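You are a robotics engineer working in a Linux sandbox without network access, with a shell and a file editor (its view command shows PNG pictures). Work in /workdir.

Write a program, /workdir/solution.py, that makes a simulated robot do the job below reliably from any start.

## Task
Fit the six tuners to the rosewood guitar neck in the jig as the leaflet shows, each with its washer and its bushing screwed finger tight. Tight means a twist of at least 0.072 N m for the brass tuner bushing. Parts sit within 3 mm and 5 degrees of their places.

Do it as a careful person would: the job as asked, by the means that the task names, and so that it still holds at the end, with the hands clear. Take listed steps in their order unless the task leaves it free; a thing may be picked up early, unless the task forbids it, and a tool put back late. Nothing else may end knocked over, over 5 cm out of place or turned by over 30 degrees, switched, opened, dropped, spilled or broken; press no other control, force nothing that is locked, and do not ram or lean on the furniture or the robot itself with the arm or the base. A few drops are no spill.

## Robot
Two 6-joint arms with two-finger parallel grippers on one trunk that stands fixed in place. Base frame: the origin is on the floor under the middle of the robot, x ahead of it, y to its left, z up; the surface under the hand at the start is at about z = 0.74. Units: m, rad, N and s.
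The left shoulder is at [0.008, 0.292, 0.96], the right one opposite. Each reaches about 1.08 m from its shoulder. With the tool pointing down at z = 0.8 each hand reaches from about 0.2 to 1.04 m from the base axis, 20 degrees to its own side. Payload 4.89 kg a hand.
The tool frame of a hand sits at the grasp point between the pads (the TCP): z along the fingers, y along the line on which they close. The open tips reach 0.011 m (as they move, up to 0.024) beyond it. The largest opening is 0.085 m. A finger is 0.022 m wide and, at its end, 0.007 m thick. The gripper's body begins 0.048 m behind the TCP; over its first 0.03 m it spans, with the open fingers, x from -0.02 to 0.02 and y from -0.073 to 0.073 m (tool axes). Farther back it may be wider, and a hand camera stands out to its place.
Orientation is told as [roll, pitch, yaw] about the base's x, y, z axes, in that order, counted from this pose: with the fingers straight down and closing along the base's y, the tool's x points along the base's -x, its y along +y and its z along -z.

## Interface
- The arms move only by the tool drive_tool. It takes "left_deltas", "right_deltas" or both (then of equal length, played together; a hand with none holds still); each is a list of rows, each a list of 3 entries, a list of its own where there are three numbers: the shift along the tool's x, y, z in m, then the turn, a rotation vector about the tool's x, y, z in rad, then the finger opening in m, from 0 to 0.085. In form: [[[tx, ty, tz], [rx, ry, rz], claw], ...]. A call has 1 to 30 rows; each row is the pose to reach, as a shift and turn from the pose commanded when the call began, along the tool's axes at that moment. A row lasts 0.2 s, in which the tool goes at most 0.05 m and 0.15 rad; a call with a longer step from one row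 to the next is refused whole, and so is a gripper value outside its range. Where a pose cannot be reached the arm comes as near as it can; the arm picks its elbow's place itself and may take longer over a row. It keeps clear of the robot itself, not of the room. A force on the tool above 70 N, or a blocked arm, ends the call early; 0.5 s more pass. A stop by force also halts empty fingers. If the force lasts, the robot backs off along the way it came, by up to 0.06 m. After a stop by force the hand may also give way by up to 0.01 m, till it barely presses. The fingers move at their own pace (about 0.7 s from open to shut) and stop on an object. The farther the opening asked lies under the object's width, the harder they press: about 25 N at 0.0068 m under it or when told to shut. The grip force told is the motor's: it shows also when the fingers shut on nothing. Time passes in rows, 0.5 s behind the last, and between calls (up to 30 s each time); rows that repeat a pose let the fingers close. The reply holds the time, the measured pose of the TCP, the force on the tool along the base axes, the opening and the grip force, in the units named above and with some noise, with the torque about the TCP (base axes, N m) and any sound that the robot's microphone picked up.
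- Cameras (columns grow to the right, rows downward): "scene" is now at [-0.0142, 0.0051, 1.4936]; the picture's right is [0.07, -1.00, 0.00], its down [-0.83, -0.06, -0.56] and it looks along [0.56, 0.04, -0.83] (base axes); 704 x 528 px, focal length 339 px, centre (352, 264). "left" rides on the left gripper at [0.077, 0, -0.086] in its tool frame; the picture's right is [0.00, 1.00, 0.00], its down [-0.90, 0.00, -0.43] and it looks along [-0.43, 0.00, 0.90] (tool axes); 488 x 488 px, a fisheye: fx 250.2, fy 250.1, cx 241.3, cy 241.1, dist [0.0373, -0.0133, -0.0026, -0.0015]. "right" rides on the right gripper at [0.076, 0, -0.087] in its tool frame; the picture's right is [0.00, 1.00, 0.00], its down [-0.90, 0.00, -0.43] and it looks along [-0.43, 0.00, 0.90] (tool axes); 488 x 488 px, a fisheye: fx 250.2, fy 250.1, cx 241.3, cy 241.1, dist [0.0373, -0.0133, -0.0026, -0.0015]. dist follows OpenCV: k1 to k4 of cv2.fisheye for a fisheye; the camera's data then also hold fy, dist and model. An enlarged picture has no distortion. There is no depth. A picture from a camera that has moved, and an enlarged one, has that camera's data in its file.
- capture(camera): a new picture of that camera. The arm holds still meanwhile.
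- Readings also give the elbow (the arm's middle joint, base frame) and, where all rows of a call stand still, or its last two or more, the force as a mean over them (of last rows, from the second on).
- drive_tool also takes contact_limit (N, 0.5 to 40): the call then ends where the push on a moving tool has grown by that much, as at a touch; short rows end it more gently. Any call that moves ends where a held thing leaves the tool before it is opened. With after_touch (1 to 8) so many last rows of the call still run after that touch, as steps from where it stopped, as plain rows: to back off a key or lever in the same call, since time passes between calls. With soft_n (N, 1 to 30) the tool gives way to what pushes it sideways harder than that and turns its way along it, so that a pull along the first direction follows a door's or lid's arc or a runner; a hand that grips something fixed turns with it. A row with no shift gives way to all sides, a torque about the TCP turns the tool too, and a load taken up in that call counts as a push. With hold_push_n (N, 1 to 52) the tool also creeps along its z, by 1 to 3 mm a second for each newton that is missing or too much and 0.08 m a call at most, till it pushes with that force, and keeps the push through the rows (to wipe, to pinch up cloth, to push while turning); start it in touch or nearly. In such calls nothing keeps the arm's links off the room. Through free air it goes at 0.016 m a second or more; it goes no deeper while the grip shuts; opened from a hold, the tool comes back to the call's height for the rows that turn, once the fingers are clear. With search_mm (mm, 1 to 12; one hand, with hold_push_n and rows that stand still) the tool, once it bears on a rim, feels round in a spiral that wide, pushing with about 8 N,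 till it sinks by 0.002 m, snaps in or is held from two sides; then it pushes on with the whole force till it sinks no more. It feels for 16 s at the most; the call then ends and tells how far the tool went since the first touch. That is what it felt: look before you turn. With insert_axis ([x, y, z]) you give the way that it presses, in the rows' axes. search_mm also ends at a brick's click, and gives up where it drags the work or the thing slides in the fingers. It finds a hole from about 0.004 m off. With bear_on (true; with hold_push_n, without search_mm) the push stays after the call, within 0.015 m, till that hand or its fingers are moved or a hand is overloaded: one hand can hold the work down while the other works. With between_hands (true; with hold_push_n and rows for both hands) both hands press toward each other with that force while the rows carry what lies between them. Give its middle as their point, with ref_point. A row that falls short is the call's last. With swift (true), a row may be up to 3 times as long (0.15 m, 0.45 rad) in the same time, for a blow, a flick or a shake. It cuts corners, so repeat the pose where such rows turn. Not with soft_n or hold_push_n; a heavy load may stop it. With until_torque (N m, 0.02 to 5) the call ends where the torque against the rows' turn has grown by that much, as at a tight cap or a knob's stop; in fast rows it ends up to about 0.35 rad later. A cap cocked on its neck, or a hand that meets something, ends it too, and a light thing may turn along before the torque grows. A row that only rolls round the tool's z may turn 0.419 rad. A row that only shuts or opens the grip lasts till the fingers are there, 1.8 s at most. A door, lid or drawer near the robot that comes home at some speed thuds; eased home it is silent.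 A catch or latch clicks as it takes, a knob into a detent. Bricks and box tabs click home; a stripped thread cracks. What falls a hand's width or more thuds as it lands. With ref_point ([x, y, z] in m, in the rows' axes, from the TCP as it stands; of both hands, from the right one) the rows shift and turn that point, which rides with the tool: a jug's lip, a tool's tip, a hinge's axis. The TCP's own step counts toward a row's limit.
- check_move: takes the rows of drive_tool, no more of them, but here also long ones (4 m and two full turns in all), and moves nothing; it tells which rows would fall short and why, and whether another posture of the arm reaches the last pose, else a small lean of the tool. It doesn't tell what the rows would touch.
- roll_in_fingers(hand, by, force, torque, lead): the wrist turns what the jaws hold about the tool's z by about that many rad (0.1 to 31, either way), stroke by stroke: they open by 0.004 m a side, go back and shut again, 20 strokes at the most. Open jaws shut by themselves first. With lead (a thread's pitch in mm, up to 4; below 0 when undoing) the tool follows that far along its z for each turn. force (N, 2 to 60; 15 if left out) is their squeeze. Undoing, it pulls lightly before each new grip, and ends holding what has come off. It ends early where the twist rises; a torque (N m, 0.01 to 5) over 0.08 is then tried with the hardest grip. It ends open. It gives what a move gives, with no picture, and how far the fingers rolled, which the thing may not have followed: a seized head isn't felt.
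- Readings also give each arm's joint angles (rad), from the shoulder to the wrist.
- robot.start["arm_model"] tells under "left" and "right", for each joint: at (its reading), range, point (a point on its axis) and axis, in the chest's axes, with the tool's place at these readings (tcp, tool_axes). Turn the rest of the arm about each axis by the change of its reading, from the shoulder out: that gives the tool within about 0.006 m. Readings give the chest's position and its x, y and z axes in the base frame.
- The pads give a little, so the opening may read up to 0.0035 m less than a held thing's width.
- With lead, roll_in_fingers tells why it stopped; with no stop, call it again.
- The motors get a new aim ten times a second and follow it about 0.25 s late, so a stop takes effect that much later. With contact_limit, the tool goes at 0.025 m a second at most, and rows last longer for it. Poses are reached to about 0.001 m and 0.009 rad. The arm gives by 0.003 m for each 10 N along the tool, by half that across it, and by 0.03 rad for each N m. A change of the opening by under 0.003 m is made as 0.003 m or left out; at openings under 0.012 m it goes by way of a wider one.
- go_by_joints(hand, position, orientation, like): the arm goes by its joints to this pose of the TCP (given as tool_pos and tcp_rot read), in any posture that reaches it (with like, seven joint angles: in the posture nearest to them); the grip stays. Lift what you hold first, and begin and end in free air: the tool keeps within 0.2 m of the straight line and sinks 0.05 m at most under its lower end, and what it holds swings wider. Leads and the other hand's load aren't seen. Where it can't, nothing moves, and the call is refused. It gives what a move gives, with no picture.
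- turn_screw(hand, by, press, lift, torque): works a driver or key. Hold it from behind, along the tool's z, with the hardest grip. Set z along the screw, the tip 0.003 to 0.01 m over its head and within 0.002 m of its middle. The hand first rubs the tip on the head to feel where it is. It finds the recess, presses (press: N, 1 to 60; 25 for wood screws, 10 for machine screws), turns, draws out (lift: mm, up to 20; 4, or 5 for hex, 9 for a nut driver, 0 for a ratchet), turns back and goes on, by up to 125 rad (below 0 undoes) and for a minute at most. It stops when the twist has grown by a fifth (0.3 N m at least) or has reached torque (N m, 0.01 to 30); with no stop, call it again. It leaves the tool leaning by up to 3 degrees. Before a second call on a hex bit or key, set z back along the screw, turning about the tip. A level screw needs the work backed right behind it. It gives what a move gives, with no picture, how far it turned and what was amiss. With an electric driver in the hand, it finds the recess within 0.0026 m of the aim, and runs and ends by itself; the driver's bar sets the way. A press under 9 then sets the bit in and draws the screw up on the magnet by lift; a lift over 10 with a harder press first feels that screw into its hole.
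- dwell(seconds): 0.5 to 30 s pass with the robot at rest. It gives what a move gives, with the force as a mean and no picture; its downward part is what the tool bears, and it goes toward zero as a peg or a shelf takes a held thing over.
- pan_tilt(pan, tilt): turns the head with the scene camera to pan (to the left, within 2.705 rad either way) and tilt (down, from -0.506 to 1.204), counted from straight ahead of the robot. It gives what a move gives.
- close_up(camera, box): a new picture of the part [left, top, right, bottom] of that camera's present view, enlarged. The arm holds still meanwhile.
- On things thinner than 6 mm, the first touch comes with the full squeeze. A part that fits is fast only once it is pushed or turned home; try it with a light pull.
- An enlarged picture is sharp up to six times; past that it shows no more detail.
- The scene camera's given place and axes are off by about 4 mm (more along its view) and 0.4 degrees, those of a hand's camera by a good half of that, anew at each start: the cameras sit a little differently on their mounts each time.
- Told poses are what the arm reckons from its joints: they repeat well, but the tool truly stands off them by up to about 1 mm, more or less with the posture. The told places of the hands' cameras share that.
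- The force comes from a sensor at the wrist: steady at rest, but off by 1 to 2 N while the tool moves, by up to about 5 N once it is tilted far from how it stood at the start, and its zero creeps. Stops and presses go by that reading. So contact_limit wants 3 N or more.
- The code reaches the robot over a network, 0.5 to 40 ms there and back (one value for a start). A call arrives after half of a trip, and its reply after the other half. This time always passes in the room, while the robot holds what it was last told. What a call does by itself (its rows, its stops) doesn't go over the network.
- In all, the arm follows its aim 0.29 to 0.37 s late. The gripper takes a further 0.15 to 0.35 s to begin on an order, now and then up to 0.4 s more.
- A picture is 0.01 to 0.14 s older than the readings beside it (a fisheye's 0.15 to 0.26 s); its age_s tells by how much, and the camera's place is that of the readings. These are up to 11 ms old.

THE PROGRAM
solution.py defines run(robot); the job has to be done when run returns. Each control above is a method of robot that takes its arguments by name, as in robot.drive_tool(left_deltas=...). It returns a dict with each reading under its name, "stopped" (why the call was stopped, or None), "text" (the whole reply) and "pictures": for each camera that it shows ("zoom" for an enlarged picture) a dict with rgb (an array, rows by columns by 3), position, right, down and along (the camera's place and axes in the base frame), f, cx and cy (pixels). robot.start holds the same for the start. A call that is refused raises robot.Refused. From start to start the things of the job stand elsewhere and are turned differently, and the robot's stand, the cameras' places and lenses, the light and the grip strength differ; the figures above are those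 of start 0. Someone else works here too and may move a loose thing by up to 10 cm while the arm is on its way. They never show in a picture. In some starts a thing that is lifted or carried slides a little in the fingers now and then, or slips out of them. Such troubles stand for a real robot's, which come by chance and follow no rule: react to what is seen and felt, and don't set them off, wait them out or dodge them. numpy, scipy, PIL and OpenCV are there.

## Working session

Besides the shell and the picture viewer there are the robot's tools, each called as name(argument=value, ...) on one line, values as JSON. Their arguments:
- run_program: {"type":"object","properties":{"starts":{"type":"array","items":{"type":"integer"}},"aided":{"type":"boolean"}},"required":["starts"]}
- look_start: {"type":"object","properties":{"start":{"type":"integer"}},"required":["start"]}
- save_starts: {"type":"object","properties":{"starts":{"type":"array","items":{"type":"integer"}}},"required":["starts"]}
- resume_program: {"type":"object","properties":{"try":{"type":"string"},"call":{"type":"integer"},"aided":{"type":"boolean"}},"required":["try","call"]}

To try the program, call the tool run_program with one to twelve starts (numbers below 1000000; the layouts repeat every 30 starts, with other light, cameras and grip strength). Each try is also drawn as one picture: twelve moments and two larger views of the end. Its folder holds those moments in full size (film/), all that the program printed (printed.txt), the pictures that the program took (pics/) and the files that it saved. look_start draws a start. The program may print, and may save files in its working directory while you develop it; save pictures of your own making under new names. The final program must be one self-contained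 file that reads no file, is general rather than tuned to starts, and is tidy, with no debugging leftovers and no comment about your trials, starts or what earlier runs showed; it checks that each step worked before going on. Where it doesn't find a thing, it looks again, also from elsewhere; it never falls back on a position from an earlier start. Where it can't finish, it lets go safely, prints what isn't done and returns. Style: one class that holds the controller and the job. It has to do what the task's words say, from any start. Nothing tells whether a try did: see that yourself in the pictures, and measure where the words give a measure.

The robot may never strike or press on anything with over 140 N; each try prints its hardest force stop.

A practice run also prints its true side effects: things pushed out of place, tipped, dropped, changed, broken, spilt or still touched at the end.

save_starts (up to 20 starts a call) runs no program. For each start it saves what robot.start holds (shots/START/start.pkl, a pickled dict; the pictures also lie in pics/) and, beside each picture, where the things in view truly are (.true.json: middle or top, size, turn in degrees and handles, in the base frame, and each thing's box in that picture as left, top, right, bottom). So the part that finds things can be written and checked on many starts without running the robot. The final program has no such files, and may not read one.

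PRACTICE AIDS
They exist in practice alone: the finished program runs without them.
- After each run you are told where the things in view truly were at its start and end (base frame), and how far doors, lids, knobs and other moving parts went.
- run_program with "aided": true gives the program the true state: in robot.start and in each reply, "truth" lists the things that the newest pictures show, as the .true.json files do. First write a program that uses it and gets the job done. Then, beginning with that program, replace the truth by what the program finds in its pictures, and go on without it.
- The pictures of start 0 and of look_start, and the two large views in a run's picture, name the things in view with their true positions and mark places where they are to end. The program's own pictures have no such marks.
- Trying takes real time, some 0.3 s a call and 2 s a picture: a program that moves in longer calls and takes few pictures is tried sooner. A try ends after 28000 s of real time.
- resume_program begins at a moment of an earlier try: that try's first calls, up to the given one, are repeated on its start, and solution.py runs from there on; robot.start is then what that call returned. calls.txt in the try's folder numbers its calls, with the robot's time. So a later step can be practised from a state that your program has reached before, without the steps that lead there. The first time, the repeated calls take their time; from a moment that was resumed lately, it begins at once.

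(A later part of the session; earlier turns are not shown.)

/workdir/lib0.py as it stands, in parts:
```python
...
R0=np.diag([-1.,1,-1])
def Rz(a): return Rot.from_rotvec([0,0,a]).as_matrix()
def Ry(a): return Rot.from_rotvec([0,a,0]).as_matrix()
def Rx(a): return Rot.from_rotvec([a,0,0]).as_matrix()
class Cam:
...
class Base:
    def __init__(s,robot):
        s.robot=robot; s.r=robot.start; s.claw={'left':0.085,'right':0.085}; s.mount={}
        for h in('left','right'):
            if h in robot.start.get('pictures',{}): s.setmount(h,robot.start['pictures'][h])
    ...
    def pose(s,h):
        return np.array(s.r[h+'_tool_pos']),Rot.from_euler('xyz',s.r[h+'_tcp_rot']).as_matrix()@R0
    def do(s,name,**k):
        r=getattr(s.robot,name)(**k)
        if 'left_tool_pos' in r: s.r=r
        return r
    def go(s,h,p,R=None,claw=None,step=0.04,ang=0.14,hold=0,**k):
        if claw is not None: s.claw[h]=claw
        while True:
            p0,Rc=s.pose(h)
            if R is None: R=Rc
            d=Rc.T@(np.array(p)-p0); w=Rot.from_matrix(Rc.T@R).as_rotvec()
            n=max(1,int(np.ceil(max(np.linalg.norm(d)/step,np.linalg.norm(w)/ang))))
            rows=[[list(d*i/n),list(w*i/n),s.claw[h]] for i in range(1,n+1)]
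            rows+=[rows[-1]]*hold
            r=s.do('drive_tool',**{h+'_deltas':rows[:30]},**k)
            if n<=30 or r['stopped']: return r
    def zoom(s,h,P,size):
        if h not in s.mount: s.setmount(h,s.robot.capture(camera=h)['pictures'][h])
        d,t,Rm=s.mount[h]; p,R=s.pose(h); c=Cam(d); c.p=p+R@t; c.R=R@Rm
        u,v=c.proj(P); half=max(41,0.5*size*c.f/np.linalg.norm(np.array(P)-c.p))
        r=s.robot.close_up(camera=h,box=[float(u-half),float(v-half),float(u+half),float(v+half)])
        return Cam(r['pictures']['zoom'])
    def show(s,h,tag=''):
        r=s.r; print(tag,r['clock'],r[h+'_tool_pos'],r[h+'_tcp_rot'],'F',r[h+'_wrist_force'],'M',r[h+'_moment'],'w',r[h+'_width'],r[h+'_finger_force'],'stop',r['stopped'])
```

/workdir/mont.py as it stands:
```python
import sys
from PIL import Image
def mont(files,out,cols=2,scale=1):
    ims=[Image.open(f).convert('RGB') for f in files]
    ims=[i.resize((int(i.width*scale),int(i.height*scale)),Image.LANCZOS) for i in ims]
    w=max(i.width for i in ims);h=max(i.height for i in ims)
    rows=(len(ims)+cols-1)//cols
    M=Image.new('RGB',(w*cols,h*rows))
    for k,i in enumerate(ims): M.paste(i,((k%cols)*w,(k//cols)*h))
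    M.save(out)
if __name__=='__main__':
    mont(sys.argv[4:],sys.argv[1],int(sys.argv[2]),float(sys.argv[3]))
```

run_program(starts=[0])

```text
start 0: the program ran to its end; ended at 28 s after 32 calls; force stops 0; side effects: none; picture: runs/004_start0/film.png
truly, at the start (base frame, m): rosewood guitar neck middle [0.614, -0.071, 0.783], turned -90.0 degrees; bass side tuner middle [0.599, 0.339, 0.768], turned -39.0 degrees; tuner washer middle [0.394, -0.05, 0.758], turned -90.0 degrees; bass side tuner middle [0.4, 0.371, 0.768], turned -179.0 degrees; tuner washer middle [0.394, -0.094, 0.758], turned -90.0 degrees; bass side tuner middle [0.408, 0.252, 0.768], turned 21.0 degrees; tuner washer middle [0.394, -0.138, 0.758], turned -90.0 degrees; treble side tuner middle [0.346, 0.239, 0.768], turned -103.0 degrees; tuner washer middle [0.394, -0.182, 0.758], turned -90.0 degrees; treble side tuner middle [0.346, 0.345, 0.768], turned 105.0 degrees; tuner washer middle [0.394, -0.226, 0.758], turned -90.0 degrees; treble side tuner middle [0.347, 0.396, 0.768], turned -92.0 degrees; tuner washer middle [0.394, -0.27, 0.758], turned -90.0 degrees; brass tuner bushing middle [0.394, 0.18, 0.755], turned 171.0 degrees; brass tuner bushing middle [0.421, -0.08, 0.755], turned 1.0 degrees; brass tuner bushing middle [0.372, 0.068, 0.755], turned -153.0 degrees
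truly, at the end (base frame, m): rosewood guitar neck middle [0.614, -0.071, 0.783], turned -90.0 degrees; bass side tuner middle [0.599, 0.339, 0.768], turned -39.0 degrees; tuner washer middle [0.394, -0.05, 0.758], turned -90.0 degrees; bass side tuner middle [0.4, 0.371, 0.768], turned -179.0 degrees; tuner washer middle [0.394, -0.094, 0.758], turned -90.0 degrees; bass side tuner middle [0.408, 0.252, 0.768], turned 21.0 degrees; tuner washer middle [0.394, -0.138, 0.758], turned -90.0 degrees; treble side tuner middle [0.346, 0.239, 0.768], turned -103.0 degrees; tuner washer middle [0.394, -0.182, 0.758], turned -90.0 degrees; treble side tuner middle [0.346, 0.345, 0.768], turned 105.0 degrees; tuner washer middle [0.394, -0.226, 0.758], turned -90.0 degrees; treble side tuner middle [0.347, 0.396, 0.768], turned -92.0 degrees; tuner washer middle [0.394, -0.27, 0.758], turned -90.0 degrees; brass tuner bushing middle [0.394, 0.18, 0.755], turned 171.0 degrees; brass tuner bushing middle [0.421, -0.08, 0.755], turned 1.0 degrees; brass tuner bushing middle [0.372, 0.068, 0.755], turned -153.0 degrees
0.0] F [0.3, -0.6, 0.7] M [0.08, 0.03, 0.0] w 0.0851 0.1 stop None
 4.3 [0.4084, 0.2521, 0.8203] [0.0, -0.003, 0.0] F [-0.3, -0.5, 0.4] M [0.09, -0.03, 0.02] w 0.0851 0.1 stop None
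 7.3 [0.4082, 0.3292, 0.8405] [0.0, 0.002, 1.573] F [-0.3, -0.5, 0.3] M [0.07, -0.03, 0.0] w 0.0851 0.0 stop None
 8.2 [0.4082, 0.3291, 0.8394] [0.002, 0.002, 1.571] F [0.3, -0.5, 0.3] M [0.08, 0.06, 0.01] w 0.0851 0.0 stop None
 9.3 [0.407, 0.252, 0.82] [0.002, -0.011, 1.571] F [-0.1, 0.3, 0.0] M [-0.07, 0.01, 0.01] w 0.0851 0.0 stop None
 12.0 [0.408, 0.2204, 0.8287] [0.002, -0.007, 2.881] F [-0.3, 0.0, -0.2] M [0.01, -0.01, 0.0] w 0.0851 0.1 stop None
 12.8 [0.4079, 0.2213, 0.8284] [0.003, -0.007, 2.879] F [0.0, -0.6, 0.6] M [0.09, 0.02, -0.01] w 0.0851 0.1 stop None
 13.7 [0.4078, 0.2223, 0.8285] [0.01, -0.003, 2.889] F [-0.2, 0.3, 0.4] M [-0.02, -0.01, 0.0] w 0.0851 0.0 stop None
 18.6 [0.4233, 0.2387, 0.8397] [0.005, 0.002, 0.002] F [-0.1, -0.6, 0.2] M [0.1, 0.0, 0.01] w 0.0851 0.0 stop None
 20.3 [0.5767, 0.1745, 0.8601] [0.0, 0.005, 0.002] F [-0.1, -0.3, 0.5] M [0.03, 0.0, 0.02] w 0.0851 0.0 stop None
 21.6 [0.4999, 0.1752, 0.8303] [-0.001, -0.009, -0.005] F [0.1, -0.2, -0.1] M [0.03, 0.04, 0.01] w 0.0851 0.0 stop None
 23.1 [0.6448, 0.1753, 0.859] [-0.001, 0.003, 0.002] F [-0.3, 0.1, 0.5] M [-0.04, -0.04, 0.04] w 0.0851 0.1 stop None
 25.0 [0.4436, 0.1807, 0.8004] [-0.002, -0.002, 0.002] F [0.0, 0.0, 0.4] M [0.0, 0.01, 0.01] w 0.0851 0.1 stop None
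 26.1 [0.3941, 0.1798, 0.7999] [-0.002, -0.002, 0.002] F [0.0, -0.3, 0.5] M [0.06, 0.01, 0.02] w 0.0851 0.0 stop None
 28.1 [0.3928, -0.0499, 0.7993] [0.003, 0.002, -0.005] F [0.3, 0.2, -0.2] M [-0.02, 0.03, 0.0] w 0.0851 0.0 stop None
clock: 28.1
left_tool_pos: [0.3928, -0.0499, 0.7993]
left_tcp_rot: [0.003, 0.002, -0.005]
left_wrist_force: [0.3, 0.2, -0.2]
left_moment: [-0.02, 0.03, 0.0]
left_width: 0.0851
left_finger_force: 0.0
left_joint angles: [0.721, 0.49, 0.0, 1.923, 2.41, 1.573, 0.716]
left_elbow: [0.2059, 0.2818, 1.3351]
right_tool_pos: [0.6402, -0.3984, 0.9953]
right_tcp_rot: [0.0, 0.0, 0.002]
right_wrist_force: [0.2, -0.4, 0.2]
right_moment: [0.05, 0.02, -0.02]
right_width: 0.0851
right_finger_force: 0.1
right_joint angles: [-0.195, 0.232, 0.0, 1.695, 1.925, 1.571, -0.197]
right_elbow: [0.157, -0.432, 1.374]
left joints allow a turn about the tool's z of: [3.665, -2.269]
chest position: [0.0, -0.0001, 0.96]
chest axes: [[1.0, -0.0001, 0.0], [0.0001, 1.0, -0.0001], [0.0, 0.0001, 1.0]]
head pan, tilt: [0.072, 0.974]
```

```bash
cd /workdir; head -5 runs/004_start0/printed.txt; cd runs/004_start0/pics; ls *zoom.png; f=($(ls *zoom.png)); python3 ../../../mont.py /workdir/v/a.png 3 1 ${f[@]:0:4} ${f[@]:6:2};  python3 ../../../mont.py /workdir/v/b.png 3 1 ${f[@]:8:6}; cat ${f[0]%png}json
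```

```text
 2.3 [0.4851, 0.2519, 0.8396] [-0.002, 0.0, 0.0] F [0.2, -0.1, 0.9] M [0.03, 0.01, 0.01] w 0.0851 0.0 stop None
 3.2 [0.485, 0.2518, 0.8398] [0.0, 0.0, 0.0] F [0.3, -0.6, 0.7] M [0.08, 0.03, 0.0] w 0.0851 0.1 stop None
 4.3 [0.4084, 0.2521, 0.8203] [0.0, -0.003, 0.0] F [-0.3, -0.5, 0.4] M [0.09, -0.03, 0.02] w 0.0851 0.1 stop None
 7.3 [0.4082, 0.3292, 0.8405] [0.0, 0.002, 1.573] F [-0.3, -0.5, 0.3] M [0.07, -0.03, 0.0] w 0.0851 0.0 stop None
 8.2 [0.4082, 0.3291, 0.8394] [0.002, 0.002, 1.571] F [0.3, -0.5, 0.3] M [0.08, 0.06, 0.01] w 0.0851 0.0 stop None
003_zoom.png
005_zoom.png
009_zoom.png
011_zoom.png
015_zoom.png
017_zoom.png
021_zoom.png
023_zoom.png
025_zoom.png
028_zoom.png
031_zoom.png
033_zoom.png
035_zoom.png
036_zoom.png
{"position": [0.4075, 0.2514, 0.9266], "right": [-0.001, 1.0, -0.0005], "down": [0.9029, 0.0011, 0.4298], "along": [0.4298, 0.0001, -0.9029], "f": 1082.4, "cx": 237.7, "cy": 782.9, "age_s": 0.186}
```

View /workdir/v/a.png

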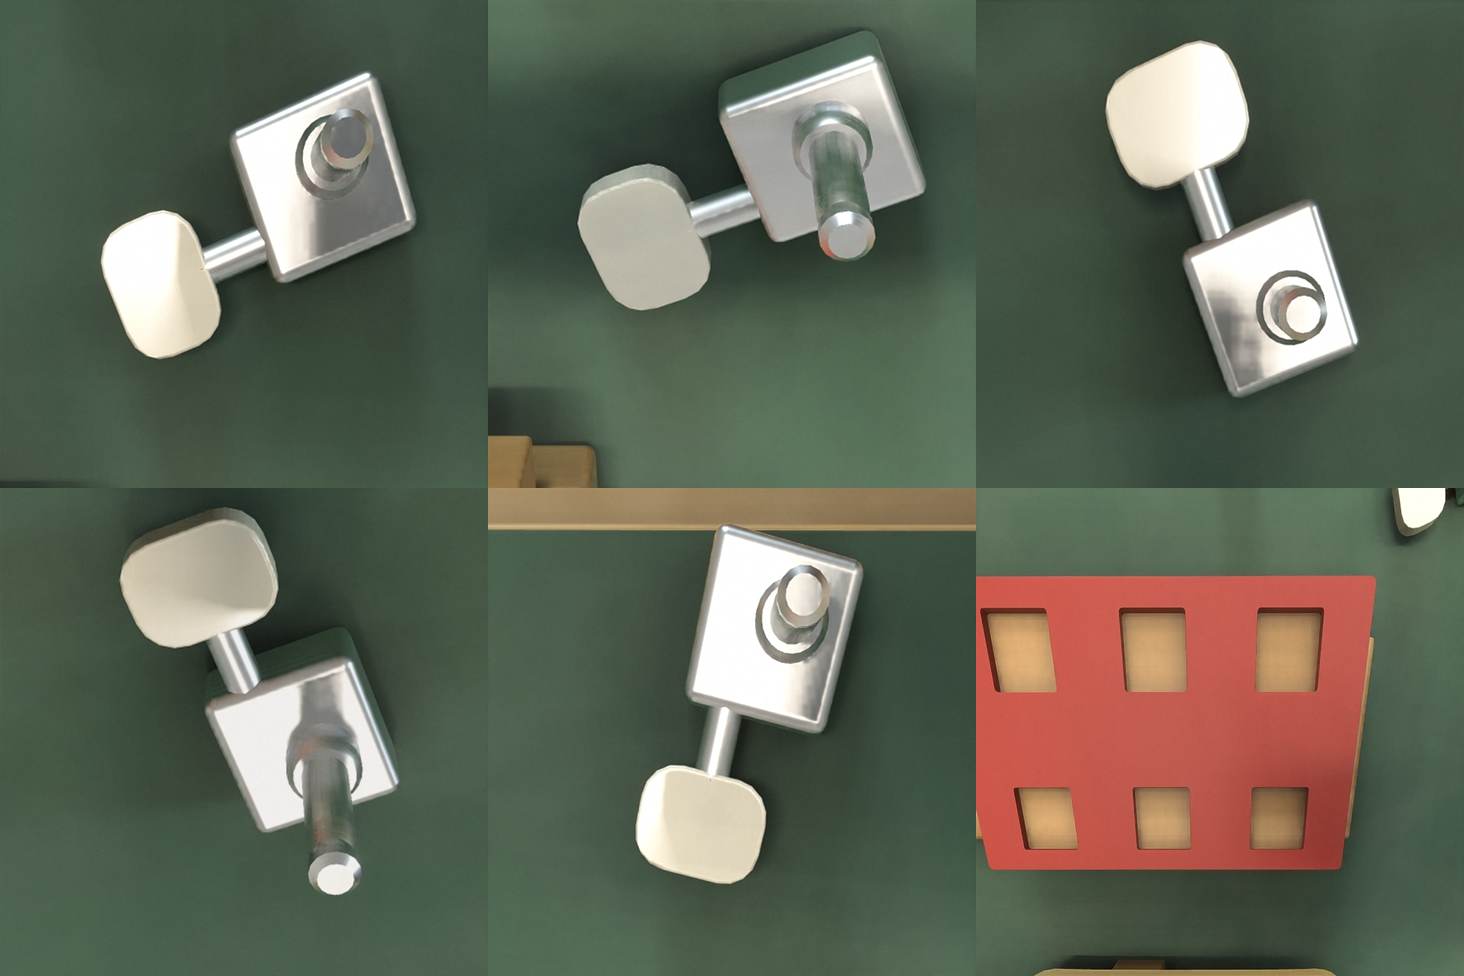

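View /workdir/v/b.png

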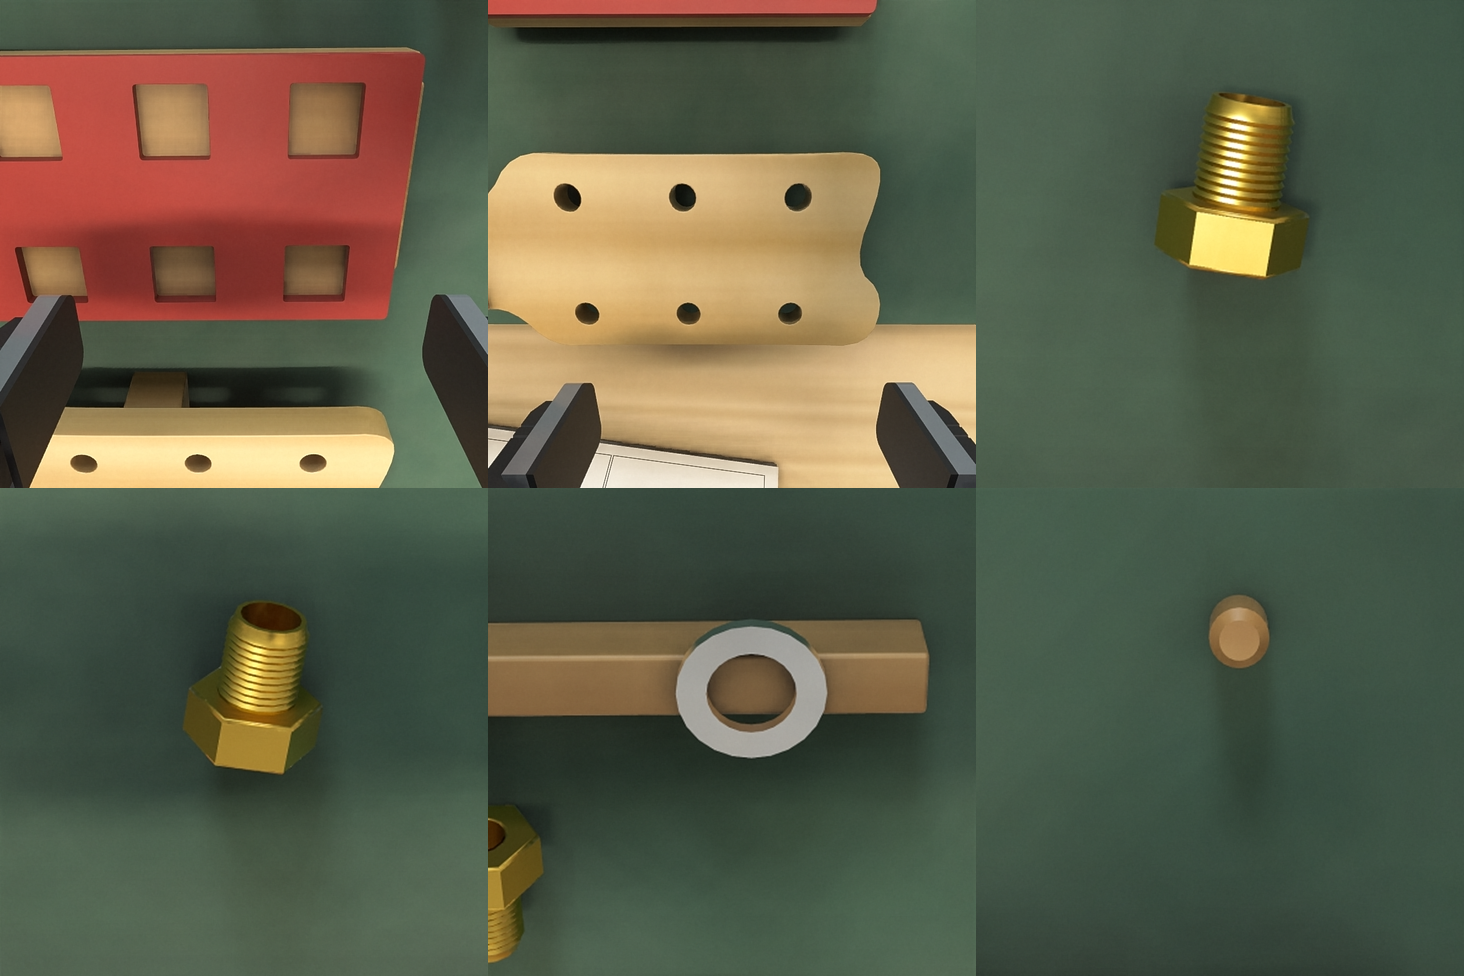

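```bash
cd /workdir; cat > e.py <<'E'
def run(robot):
    b=Base(robot)
    h='left'
    cp,cR=b.pose(h)
    def mv(p,R,claw=0.085,n=None,hold=0,tag='',**k):
        nonlocal cp,cR
        p=np.array(p,float)
        d=cR.T@(p-cp); w=Rot.from_matrix(cR.T@R).as_rotvec()
        n=n or max(1,int(np.ceil(max(np.linalg.norm(d)/0.04,np.linalg.norm(w)/0.14))))
        rows=[[list(d*i/n),list(w*i/n),claw] for i in range(1,n+1)]; rows+=[rows[-1]]*hold
        r=b.do('drive_tool',left_deltas=rows,**k); cp,cR=p,R
        q,Q=b.pose(h)
        print(tag,r['clock'],'cmd',np.round(p,4),'err',np.round((q-p)*1000,1),np.round(Rot.from_matrix(Q@R.T).as_rotvec()*1000,0),r['left_joint angles'],r['left_wrist_force'],r['left_width'],r['stopped'])
        return r
    P=np.array([0.50,0.175,0.86])
    mv(P,R0)
    for i in range(3): mv(P,R0,tag='same')
    for ax in (0,1,2):
        for d in (0.3,0.6,0.9,1.2,1.5,2,3,2.5,2,1.5,1,0.5,0):
            q=P.copy(); q[ax]+=d/1000; mv(q,R0,tag=f'ax{ax}')
    for d in (-10,-20,-30,-20,-10,0):
        q=P.copy(); q[2]+=d/1000; mv(q,R0,tag='z',n=4)
    for d in (20,0,-20,0,20,0):
        q=P.copy(); q[0]+=d/1000; mv(q,R0,tag='x',n=4)
    for a in (2,4,6,8,10,15,10,5,0):
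        mv(P,Rx(a/1000)@R0,tag='rx')
    for a in (2,4,6,8,10,15,10,5,0):
        mv(P,Ry(a/1000)@R0,tag='ry')
    for a in (2,4,6,8,10,15,10,5,0):
        mv(P,Rz(a/1000)@R0,tag='rz')
E
cat lib0.py e.py > solution.py
```

```text
(no output)
```

run_program(starts=[0])

```text
start 0: the program ran to its end; ended at 79 s after 82 calls; force stops 0; side effects: none; picture: runs/005_start0/film.png
truly, at the start (base frame, m): rosewood guitar neck middle [0.614, -0.071, 0.783], turned -90.0 degrees; bass side tuner middle [0.599, 0.339, 0.768], turned -39.0 degrees; tuner washer middle [0.394, -0.05, 0.758], turned -90.0 degrees; bass side tuner middle [0.4, 0.371, 0.768], turned -179.0 degrees; tuner washer middle [0.394, -0.094, 0.758], turned -90.0 degrees; bass side tuner middle [0.408, 0.252, 0.768], turned 21.0 degrees; tuner washer middle [0.394, -0.138, 0.758], turned -90.0 degrees; treble side tuner middle [0.346, 0.239, 0.768], turned -103.0 degrees; tuner washer middle [0.394, -0.182, 0.758], turned -90.0 degrees; treble side tuner middle [0.346, 0.345, 0.768], turned 105.0 degrees; tuner washer middle [0.394, -0.226, 0.758], turned -90.0 degrees; treble side tuner middle [0.347, 0.396, 0.768], turned -92.0 degrees; tuner washer middle [0.394, -0.27, 0.758], turned -90.0 degrees; brass tuner bushing middle [0.394, 0.18, 0.755], turned 171.0 degrees; brass tuner bushing middle [0.421, -0.08, 0.755], turned 1.0 degrees; brass tuner bushing middle [0.372, 0.068, 0.755], turned -153.0 degrees
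truly, at the end (base frame, m): rosewood guitar neck middle [0.614, -0.071, 0.783], turned -90.0 degrees; bass side tuner middle [0.599, 0.339, 0.768], turned -39.0 degrees; tuner washer middle [0.394, -0.05, 0.758], turned -90.0 degrees; bass side tuner middle [0.4, 0.371, 0.768], turned -179.0 degrees; tuner washer middle [0.394, -0.094, 0.758], turned -90.0 degrees; bass side tuner middle [0.408, 0.252, 0.768], turned 21.0 degrees; tuner washer middle [0.394, -0.138, 0.758], turned -90.0 degrees; treble side tuner middle [0.346, 0.239, 0.768], turned -103.0 degrees; tuner washer middle [0.394, -0.182, 0.758], turned -90.0 degrees; treble side tuner middle [0.346, 0.345, 0.768], turned 105.0 degrees; tuner washer middle [0.394, -0.226, 0.758], turned -90.0 degrees; treble side tuner middle [0.347, 0.396, 0.768], turned -92.0 degrees; tuner washer middle [0.394, -0.27, 0.758], turned -90.0 degrees; brass tuner bushing middle [0.394, 0.18, 0.755], turned 171.0 degrees; brass tuner bushing middle [0.421, -0.08, 0.755], turned 1.0 degrees; brass tuner bushing middle [0.372, 0.068, 0.755], turned -153.0 degrees
, 0.0, 2.091, 2.334, 1.571, 0.239] [0.2, -0.5, 0.2] 0.0851 None
ry 65.6 cmd [0.5   0.175 0.86 ] err [ 0.3  0.  -0.3] [ 0. -4.  0.] [0.239, 0.243, 0.0, 2.091, 2.334, 1.571, 0.239] [-0.1, -0.6, 0.5] 0.0851 None
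ry 66.5 cmd [0.5   0.175 0.86 ] err [ 0.5 -0.1 -0.3] [0. 3. 0.] [0.237, 0.246, 0.0, 2.084, 2.321, 1.567, 0.237] [-0.1, -0.5, 0.3] 0.0851 None
ry 67.3 cmd [0.5   0.175 0.86 ] err [ 0.4  0.  -0.3] [0. 1. 0.] [0.237, 0.246, 0.0, 2.084, 2.321, 1.567, 0.237] [-0.1, -0.7, 0.1] 0.0851 None
ry 68.2 cmd [0.5   0.175 0.86 ] err [ 0.4  0.  -0.3] [ 0. -1.  0.] [0.237, 0.244, 0.0, 2.084, 2.321, 1.567, 0.237] [0.1, -0.2, 0.2] 0.0851 None
ry 69.1 cmd [0.5   0.175 0.86 ] err [ 0.5  0.  -0.3] [-2.  3.  0.] [0.236, 0.248, 0.0, 2.079, 2.311, 1.566, 0.236] [0.0, -0.2, 0.0] 0.0851 None
ry 70.0 cmd [0.5   0.175 0.86 ] err [ 0.4  0.  -0.3] [-2. -1.  0.] [0.237, 0.244, 0.0, 2.084, 2.321, 1.567, 0.237] [-0.2, -0.1, -0.1] 0.0851 None
ry 70.8 cmd [0.5   0.175 0.86 ] err [ 0.4  0.  -0.3] [-2.  4.  0.] [0.237, 0.244, 0.0, 2.084, 2.321, 1.567, 0.237] [-0.2, -0.3, 0.4] 0.0851 None
ry 71.7 cmd [0.5   0.175 0.86 ] err [ 0.2  0.  -0.3] [0. 0. 0.] [0.239, 0.243, 0.0, 2.091, 2.334, 1.571, 0.239] [-0.4, -0.8, 0.5] 0.0851 None
rz 72.5 cmd [0.5   0.175 0.86 ] err [ 0.3  0.  -0.2] [ 0.  0. -2.] [0.239, 0.243, 0.0, 2.091, 2.334, 1.571, 0.239] [-0.1, -0.6, 0.3] 0.0851 None
rz 73.4 cmd [0.5   0.175 0.86 ] err [ 0.3  0.  -0.3] [ 0.  0. -4.] [0.239, 0.243, 0.0, 2.091, 2.334, 1.571, 0.239] [-0.4, -0.8, 0.8] 0.0851 None
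rz 74.3 cmd [0.5   0.175 0.86 ] err [ 0.3  0.  -0.3] [0. 0. 3.] [0.239, 0.243, 0.0, 2.091, 2.334, 1.571, 0.248] [-0.1, -0.9, 0.7] 0.0851 None
rz 75.1 cmd [0.5   0.175 0.86 ] err [ 0.3  0.  -0.3] [0. 0. 1.] [0.239, 0.243, 0.0, 2.091, 2.334, 1.571, 0.248] [-0.1, -0.8, 0.8] 0.0851 None
rz 76.0 cmd [0.5   0.175 0.86 ] err [ 0.3  0.  -0.3] [ 0.  0. -1.] [0.239, 0.243, 0.0, 2.091, 2.334, 1.571, 0.248] [0.2, -0.9, 0.8] 0.0851 None
rz 76.9 cmd [0.5   0.175 0.86 ] err [ 0.3  0.  -0.2] [0. 0. 2.] [0.239, 0.243, 0.0, 2.091, 2.334, 1.571, 0.257] [-0.1, -0.5, 0.4] 0.0851 None
rz 77.7 cmd [0.5   0.175 0.86 ] err [ 0.3  0.  -0.2] [ 0.  0. -1.] [0.239, 0.243, 0.0, 2.091, 2.334, 1.571, 0.248] [0.1, -0.4, 0.6] 0.0851 None
rz 78.6 cmd [0.5   0.175 0.86 ] err [ 0.3  0.  -0.2] [0. 0. 4.] [0.239, 0.243, 0.0, 2.091, 2.334, 1.571, 0.248] [0.3, -0.8, 0.4] 0.0851 None
rz 79.5 cmd [0.5   0.175 0.86 ] err [ 0.3  0.  -0.2] [0. 0. 0.] [0.239, 0.243, 0.0, 2.091, 2.334, 1.571, 0.239] [0.2, -0.5, 0.3] 0.0851 None
```

```bash
cd /workdir; cat $(ls -d runs/*|tail -1)/printed.txt | sed 's/cmd \[[^]]*\]//; s/0.0851 None//'
```

```text
 2.1  err [-0.2  0.3 -0.6] [-2.  0.  0.] [0.237, 0.241, 0.0, 2.093, 2.335, 1.569, 0.237] [-0.4, -0.3, 0.6] 
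same 3.0  err [-0.2  0.  -0.2] [0. 0. 0.] [0.239, 0.241, 0.0, 2.091, 2.334, 1.571, 0.239] [-0.1, -0.5, 0.3] 
same 3.8  err [-0.2  0.  -0.2] [0. 0. 0.] [0.239, 0.241, 0.0, 2.091, 2.334, 1.571, 0.239] [-0.1, -0.3, 0.3] 
same 4.7  err [-0.1  0.  -0.2] [0. 0. 0.] [0.239, 0.241, 0.0, 2.091, 2.334, 1.571, 0.239] [-0.2, -0.5, 0.7] 
ax0 5.6  err [ 0.6  0.1 -0.1] [0. 0. 0.] [0.237, 0.243, 0.0, 2.089, 2.334, 1.571, 0.237] [-0.2, 0.1, 0.9] 
ax0 6.4  err [ 0.2  0.1 -0.1] [0. 0. 0.] [0.237, 0.243, 0.0, 2.089, 2.334, 1.571, 0.237] [0.0, -0.2, 0.5] 
ax0 7.3  err [-0.1  0.1 -0.1] [0. 0. 0.] [0.237, 0.243, 0.0, 2.089, 2.334, 1.571, 0.237] [-0.2, -0.4, 0.3] 
ax0 8.2  err [ 0.7  0.1 -0.2] [0. 0. 0.] [0.237, 0.244, 0.0, 2.087, 2.332, 1.571, 0.237] [0.0, 0.5, 0.4] 
ax0 9.0  err [ 0.4  0.1 -0.2] [0. 0. 0.] [0.237, 0.244, 0.0, 2.087, 2.332, 1.571, 0.237] [0.1, 0.1, 0.5] 
ax0 9.9  err [-0.1  0.1 -0.2] [0. 0. 0.] [0.237, 0.244, 0.0, 2.087, 2.332, 1.571, 0.237] [0.1, 0.0, 0.3] 
ax0 10.8  err [-0.1  0.4 -0.1] [0. 0. 0.] [0.237, 0.246, 0.0, 2.084, 2.332, 1.571, 0.236] [-0.5, 0.0, 0.3] 
ax0 11.6  err [ 0.4  0.4 -0.1] [0. 0. 0.] [0.237, 0.246, 0.0, 2.084, 2.332, 1.571, 0.236] [-0.4, -0.2, 0.0] 
ax0 12.5  err [ 0.9  0.4 -0.1] [0. 0. 0.] [0.237, 0.246, 0.0, 2.084, 2.332, 1.571, 0.236] [-0.1, 0.3, 0.2] 
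ax0 13.4  err [ 0.1  0.1 -0.1] [0. 0. 0.] [0.237, 0.244, 0.0, 2.087, 2.332, 1.571, 0.237] [-0.3, -0.6, 0.3] 
ax0 14.2  err [ 0.7  0.1 -0.2] [0. 0. 0.] [0.237, 0.244, 0.0, 2.087, 2.332, 1.571, 0.237] [0.1, -0.5, 0.1] 
ax0 15.1  err [0.3 0.2 0.1] [0. 0. 0.] [0.237, 0.243, 0.0, 2.089, 2.334, 1.571, 0.237] [-0.4, -0.2, 0.3] 
ax0 16.0  err [0.9 0.2 0. ] [0. 0. 0.] [0.237, 0.243, 0.0, 2.089, 2.334, 1.571, 0.237] [-0.4, -0.4, 0.6] 
ax1 16.8  err [ 0.9 -0.1  0. ] [0. 0. 0.] [0.237, 0.243, 0.0, 2.089, 2.334, 1.571, 0.237] [-0.5, -0.1, 0.6] 
ax1 17.7  err [ 0.9 -0.4  0.1] [0. 0. 0.] [0.237, 0.243, 0.0, 2.089, 2.334, 1.571, 0.237] [-0.5, 0.2, 0.2] 
ax1 18.6  err [0.9 0.2 0. ] [0. 0. 0.] [0.236, 0.243, 0.0, 2.091, 2.334, 1.571, 0.236] [-0.2, 0.1, 0.6] 
ax1 19.4  err [ 0.9 -0.1  0. ] [0. 0. 0.] [0.236, 0.243, 0.0, 2.091, 2.334, 1.571, 0.236] [-0.1, 0.3, 0.3] 
ax1 20.3  err [ 0.9 -0.4  0. ] [0. 0. 0.] [0.236, 0.243, 0.0, 2.091, 2.334, 1.571, 0.236] [-0.1, 0.0, 0.2] 
ax1 21.2  err [0.6 0.2 0. ] [0. 0. 0.] [0.234, 0.241, 0.0, 2.093, 2.334, 1.571, 0.234] [-0.5, -0.1, 0.3] 
ax1 22.0  err [ 0.6  0.1 -0.2] [0. 0. 0.] [0.232, 0.239, 0.0, 2.094, 2.334, 1.571, 0.232] [-0.1, 0.1, 0.4] 
ax1 22.9  err [ 0.6  0.6 -0.2] [0. 0. 0.] [0.232, 0.239, 0.0, 2.094, 2.334, 1.571, 0.232] [-0.1, 0.0, 0.5] 
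ax1 23.8  err [ 0.8  0.1 -0.1] [0. 0. 0.] [0.234, 0.241, 0.0, 2.093, 2.334, 1.571, 0.234] [0.4, -0.6, 0.8] 
ax1 24.6  err [ 0.8  0.6 -0.1] [0. 0. 0.] [0.234, 0.241, 0.0, 2.093, 2.334, 1.571, 0.234] [0.1, -0.2, 0.5] 
ax1 25.5  err [0.9 0.1 0. ] [0. 0. 0.] [0.236, 0.243, 0.0, 2.091, 2.334, 1.571, 0.236] [-0.1, -0.1, 0.3] 
ax1 26.4  err [0.9 0.6 0. ] [0. 0. 0.] [0.236, 0.243, 0.0, 2.091, 2.334, 1.571, 0.236] [-0.1, -0.1, 0.2] 
ax1 27.2  err [-0.3  0.1  0. ] [0. 0. 0.] [0.239, 0.241, 0.0, 2.091, 2.334, 1.571, 0.239] [0.0, -0.4, 0.4] 
ax2 28.1  err [-0.3  0.1 -0.3] [0. 0. 0.] [0.239, 0.241, 0.0, 2.091, 2.334, 1.571, 0.239] [0.3, -0.1, 0.6] 
ax2 29.0  err [-0.3  0.1 -0.6] [0. 0. 0.] [0.239, 0.241, 0.0, 2.091, 2.334, 1.571, 0.239] [0.2, -0.3, 0.3] 
ax2 29.8  err [-0.2  0.1  0.1] [0. 0. 0.] [0.239, 0.239, 0.0, 2.091, 2.33, 1.571, 0.239] [0.2, -0.5, 0.3] 
ax2 30.7  err [-0.2  0.1 -0.2] [0. 0. 0.] [0.239, 0.239, 0.0, 2.091, 2.33, 1.571, 0.239] [0.1, -0.3, 0.6] 
ax2 31.6  err [-0.2  0.1 -0.5] [0. 0. 0.] [0.239, 0.239, 0.0, 2.091, 2.33, 1.571, 0.239] [-0.1, -0.3, 0.5] 
ax2 32.4  err [-0.3  0.   0. ] [0. 0. 0.] [0.239, 0.237, 0.0, 2.089, 2.328, 1.571, 0.239] [-0.1, -0.4, 0.4] 
ax2 33.3  err [-0.2  0.1  0.1] [0. 0. 0.] [0.239, 0.236, 0.0, 2.089, 2.325, 1.571, 0.239] [0.1, -0.4, -0.1] 
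ax2 34.2  err [ 0.   0.1 -0.4] [0. 0. 0.] [0.239, 0.237, 0.0, 2.089, 2.327, 1.571, 0.239] [0.3, -0.8, 0.2] 
ax2 35.0  err [0.  0.1 0.1] [0. 0. 0.] [0.239, 0.237, 0.0, 2.089, 2.327, 1.571, 0.239] [0.2, -0.4, 0.0] 
ax2 35.9  err [-0.1  0.  -0.4] [0. 0. 0.] [0.239, 0.239, 0.0, 2.091, 2.33, 1.571, 0.239] [0.2, -0.6, 0.4] 
ax2 36.8  err [-0.1  0.   0.1] [0. 0. 0.] [0.239, 0.239, 0.0, 2.091, 2.33, 1.571, 0.239] [0.2, -0.6, 0.3] 
ax2 37.6  err [-0.2 -0.1 -0.3] [0. 0. 0.] [0.239, 0.241, 0.0, 2.091, 2.334, 1.571, 0.239] [0.4, -0.1, 0.7] 
ax2 38.5  err [-0.2 -0.1  0.2] [0. 0. 0.] [0.239, 0.241, 0.0, 2.091, 2.334, 1.571, 0.239] [0.5, -0.5, 0.5] 
z 40.0  err [-0.4  0.1  0.2] [0. 0. 0.] [0.239, 0.26, 0.0, 2.101, 2.361, 1.571, 0.239] [-0.1, 0.2, -0.2] 
z 41.4  err [ 0.2 -0.1 -0.2] [0. 0. 0.] [0.239, 0.281, 0.0, 2.108, 2.389, 1.571, 0.239] [-0.4, -0.4, 0.4] 
z 42.9  err [ 0.4 -0.2  0.1] [0. 0. 0.] [0.239, 0.302, 0.0, 2.115, 2.417, 1.571, 0.239] [-0.3, -0.3, 0.5] 
z 44.4  err [ 0.3  0.1 -0.3] [0. 0. 0.] [0.239, 0.281, 0.0, 2.108, 2.391, 1.571, 0.239] [0.1, -0.7, 0.6] 
z 45.8  err [ 0.1 -0.1  0. ] [0. 0. 0.] [0.239, 0.262, 0.0, 2.1, 2.361, 1.571, 0.239] [0.0, -0.1, 0.0] 
z 47.3  err [ 0.5 -0.3 -0.1] [0. 0. 0.] [0.239, 0.243, 0.0, 2.091, 2.334, 1.571, 0.239] [-0.3, -1.1, 0.0] 
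x 48.8  err [ 0.1  0.1 -0.1] [0. 0. 0.] [0.229, 0.278, 0.0, 2.042, 2.32, 1.571, 0.229] [-0.5, -0.4, 0.2] 
x 50.2  err [ 0.7 -0.3  0.2] [ 0. -2.  0.] [0.239, 0.243, 0.0, 2.089, 2.334, 1.571, 0.239] [-0.2, -0.3, -0.2] 
x 51.7  err [ 0.3  0.4 -0.1] [ 0. -2.  0.] [0.248, 0.206, 0.0, 2.14, 2.347, 1.571, 0.248] [-0.2, -0.6, 0.5] 
x 53.1  err [ 0.5 -0.3 -0.2] [0. 0. 0.] [0.239, 0.244, 0.0, 2.089, 2.332, 1.571, 0.239] [-0.6, -1.1, 0.3] 
x 54.6  err [ 0.1  0.  -0.4] [0. 0. 0.] [0.229, 0.278, 0.0, 2.042, 2.32, 1.571, 0.229] [-0.1, 0.1, 0.3] 
x 56.1  err [ 0.3  0.  -0.3] [ 0. -2.  0.] [0.239, 0.243, 0.0, 2.091, 2.335, 1.571, 0.239] [0.5, -0.2, 0.4] 
rx 57.0  err [ 0.3  0.  -0.4] [-2.  0.  0.] [0.239, 0.243, 0.0, 2.091, 2.334, 1.571, 0.239] [0.7, -0.4, 0.2] 
rx 57.8  err [ 0.3  0.  -0.4] [-4.  0.  0.] [0.239, 0.243, 0.0, 2.091, 2.334, 1.571, 0.239] [0.6, -0.4, 0.4] 
rx 58.7  err [ 0.4  0.  -0.4] [3. 0. 0.] [0.243, 0.244, 0.0, 2.087, 2.33, 1.58, 0.243] [0.7, -0.4, 0.6] 
rx 59.5  err [ 0.3 -0.1 -0.4] [1. 0. 0.] [0.243, 0.244, 0.0, 2.087, 2.33, 1.58, 0.243] [0.3, -0.3, 0.5] 
rx 60.4  err [ 0.3 -0.1 -0.4] [-1.  0.  0.] [0.243, 0.244, 0.0, 2.087, 2.33, 1.58, 0.243] [0.8, -0.6, 0.5] 
rx 61.3  err [ 0.3 -0.2 -0.4] [2. 0. 0.] [0.248, 0.248, 0.0, 2.082, 2.325, 1.587, 0.248] [0.1, -0.1, 0.1] 
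rx 62.1  err [ 0.3 -0.1 -0.4] [-1.  0.  0.] [0.243, 0.244, 0.0, 2.087, 2.33, 1.58, 0.243] [0.3, -0.5, 0.1] 
rx 63.0  err [ 0.3 -0.1 -0.3] [4. 0. 0.] [0.243, 0.244, 0.0, 2.087, 2.33, 1.58, 0.243] [0.1, -0.7, 0.1] 
rx 63.9  err [ 0.3 -0.1 -0.3] [0. 0. 0.] [0.239, 0.243, 0.0, 2.091, 2.334, 1.571, 0.239] [-0.1, -1.2, 0.5] 
ry 64.8  err [ 0.3  0.  -0.3] [ 0. -2.  0.] [0.239, 0.243, 0.0, 2.091, 2.334, 1.571, 0.239] [0.2, -0.5, 0.2] 
ry 65.6  err [ 0.3  0.  -0.3] [ 0. -4.  0.] [0.239, 0.243, 0.0, 2.091, 2.334, 1.571, 0.239] [-0.1, -0.6, 0.5] 
ry 66.5  err [ 0.5 -0.1 -0.3] [0. 3. 0.] [0.237, 0.246, 0.0, 2.084, 2.321, 1.567, 0.237] [-0.1, -0.5, 0.3] 
ry 67.3  err [ 0.4  0.  -0.3] [0. 1. 0.] [0.237, 0.246, 0.0, 2.084, 2.321, 1.567, 0.237] [-0.1, -0.7, 0.1] 
ry 68.2  err [ 0.4  0.  -0.3] [ 0. -1.  0.] [0.237, 0.244, 0.0, 2.084, 2.321, 1.567, 0.237] [0.1, -0.2, 0.2] 
ry 69.1  err [ 0.5  0.  -0.3] [-2.  3.  0.] [0.236, 0.248, 0.0, 2.079, 2.311, 1.566, 0.236] [0.0, -0.2, 0.0] 
ry 70.0  err [ 0.4  0.  -0.3] [-2. -1.  0.] [0.237, 0.244, 0.0, 2.084, 2.321, 1.567, 0.237] [-0.2, -0.1, -0.1] 
ry 70.8  err [ 0.4  0.  -0.3] [-2.  4.  0.] [0.237, 0.244, 0.0, 2.084, 2.321, 1.567, 0.237] [-0.2, -0.3, 0.4] 
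ry 71.7  err [ 0.2  0.  -0.3] [0. 0. 0.] [0.239, 0.243, 0.0, 2.091, 2.334, 1.571, 0.239] [-0.4, -0.8, 0.5] 
rz 72.5  err [ 0.3  0.  -0.2] [ 0.  0. -2.] [0.239, 0.243, 0.0, 2.091, 2.334, 1.571, 0.239] [-0.1, -0.6, 0.3] 
rz 73.4  err [ 0.3  0.  -0.3] [ 0.  0. -4.] [0.239, 0.243, 0.0, 2.091, 2.334, 1.571, 0.239] [-0.4, -0.8, 0.8] 
rz 74.3  err [ 0.3  0.  -0.3] [0. 0. 3.] [0.239, 0.243, 0.0, 2.091, 2.334, 1.571, 0.248] [-0.1, -0.9, 0.7] 
rz 75.1  err [ 0.3  0.  -0.3] [0. 0. 1.] [0.239, 0.243, 0.0, 2.091, 2.334, 1.571, 0.248] [-0.1, -0.8, 0.8] 
rz 76.0  err [ 0.3  0.  -0.3] [ 0.  0. -1.] [0.239, 0.243, 0.0, 2.091, 2.334, 1.571, 0.248] [0.2, -0.9, 0.8] 
rz 76.9  err [ 0.3  0.  -0.2] [0. 0. 2.] [0.239, 0.243, 0.0, 2.091, 2.334, 1.571, 0.257] [-0.1, -0.5, 0.4] 
rz 77.7  err [ 0.3  0.  -0.2] [ 0.  0. -1.] [0.239, 0.243, 0.0, 2.091, 2.334, 1.571, 0.248] [0.1, -0.4, 0.6] 
rz 78.6  err [ 0.3  0.  -0.2] [0. 0. 4.] [0.239, 0.243, 0.0, 2.091, 2.334, 1.571, 0.248] [0.3, -0.8, 0.4] 
rz 79.5  err [ 0.3  0.  -0.2] [0. 0. 0.] [0.239, 0.243, 0.0, 2.091, 2.334, 1.571, 0.239] [0.2, -0.5, 0.3] 
```

```bash
cd /workdir; python3 - <<'E'
s=open('lib0.py').read()
i=s.index('    def go(s'); j=s.index('    def zoom(s')
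s=s[:i]+'''    def go(s,h,p,R=None,claw=None,step=0.04,ang=0.14,hold=1,n=None,**k):
        if claw is not None: s.claw[h]=claw
        p0,Rc=s.cmd[h]; p=np.array(p,float)
        if R is None: R=Rc
        # yaw is interpolated without wrapping through pi
        e0=Rot.from_matrix(Rc@R0).as_euler('ZYX'); e1=Rot.from_matrix(R@R0).as_euler('ZYX')
        n=n or max(1,int(np.ceil(max(np.linalg.norm(p-p0)/step,np.linalg.norm(e1-e0)/ang))))
        path=[(p0+(p-p0)*i/n,Rot.from_euler('ZYX',e0+(e1-e0)*i/n).as_matrix()@R0) for i in range(1,n+1)]
        path+=[path[-1]]*hold
        for a in range(0,len(path),20):
            p0,Rc=s.cmd[h]; part=path[a:a+20]
            rows=[[list(Rc.T@(q-p0)),list(Rot.from_matrix(Rc.T@Q).as_rotvec()),s.claw[h]] for q,Q in part]
            r=s.do('drive_tool',**{h+'_deltas':rows},**k)
            s.cmd[h]=part[-1]
            if r['stopped']:
                s.cmd[h]=s.pose(h); break
        return r
'''+s[j:]
s=s.replace("s.mount={}\n","s.mount={}; s.cmd={h:s.pose(h) for h in('left','right')}; s.log=[]\n")
s=s.replace("        return Cam(r['pictures']['zoom'])","        s.log.append(dict(h=h,p=p,R=R,w=s.r[h+'_width'],pic=r['pictures']['zoom'],q=s.r[h+'_joint angles']))\n        return Cam(r['pictures']['zoom'])")
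s+='''    def save(s):
        import pickle; pickle.dump(s.log,open('log.pkl','wb'))
'''
open('lib0.py','w').write(s)
E
cat > e.py <<'E'
def run(robot):
    b=Base(robot)
    h='left'
    T=np.array([0.494,0.168,0.765])
    for yaw,z in ((0,0.87),(1.5,0.87),(2.5,0.87),(-1.5,0.87),(-2.9,0.87),(0,0.83)):
        R=Rz(yaw)@R0
        b.go(h,np.array([T[0],T[1],z])-R@np.array([0.02,0,0]),R)
        b.zoom(h,T,0.16)
    T=np.array([0.408,0.252,0.765])
    for yaw,off,z in ((0.367,0.077,0.83),(0.367,-0.03,0.81),(0.367+1.57,-0.03,0.81),(0.367-1.57,-0.03,0.81),(0.367-3.14,-0.03,0.81)):
        R=Rz(yaw)@R0
        b.go(h,b.cmd[h][0]*[1,1,0]+[0,0,0.84])
        b.go(h,np.array([T[0],T[1],0.84])-R@np.array([off,0,0]),R)
        b.go(h,np.array([T[0],T[1],z])-R@np.array([off,0,0]),R)
        b.zoom(h,T,0.06)
    b.go(h,[0.47,0.32,0.85],R0)
    for w in (0.085,0.06,0.04,0.03,0.02,0.012,0.0):
        b.go(h,[0.47,0.32,0.80],R0,claw=w,hold=6); b.show(h,'w')
        p,R=b.pose(h); b.zoom(h,p+R@[0,0,0.015],max(0.05,w+0.03))
        b.go(h,[0.47,0.32,0.782],R0)
        r=b.go(h,[0.47,0.32,0.755],R0,n=27,hold=0,contact_limit=3); b.show(h,'touch')
        if w==0: print(r['text'])
        b.do('dwell',seconds=0.5); b.show(h,'dwell')
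        b.go(h,[0.47,0.32,0.80],R0); b.show(h,'up')
    b.save()
E
cat lib0.py e.py > solution.py
```

```text
(no output)
```

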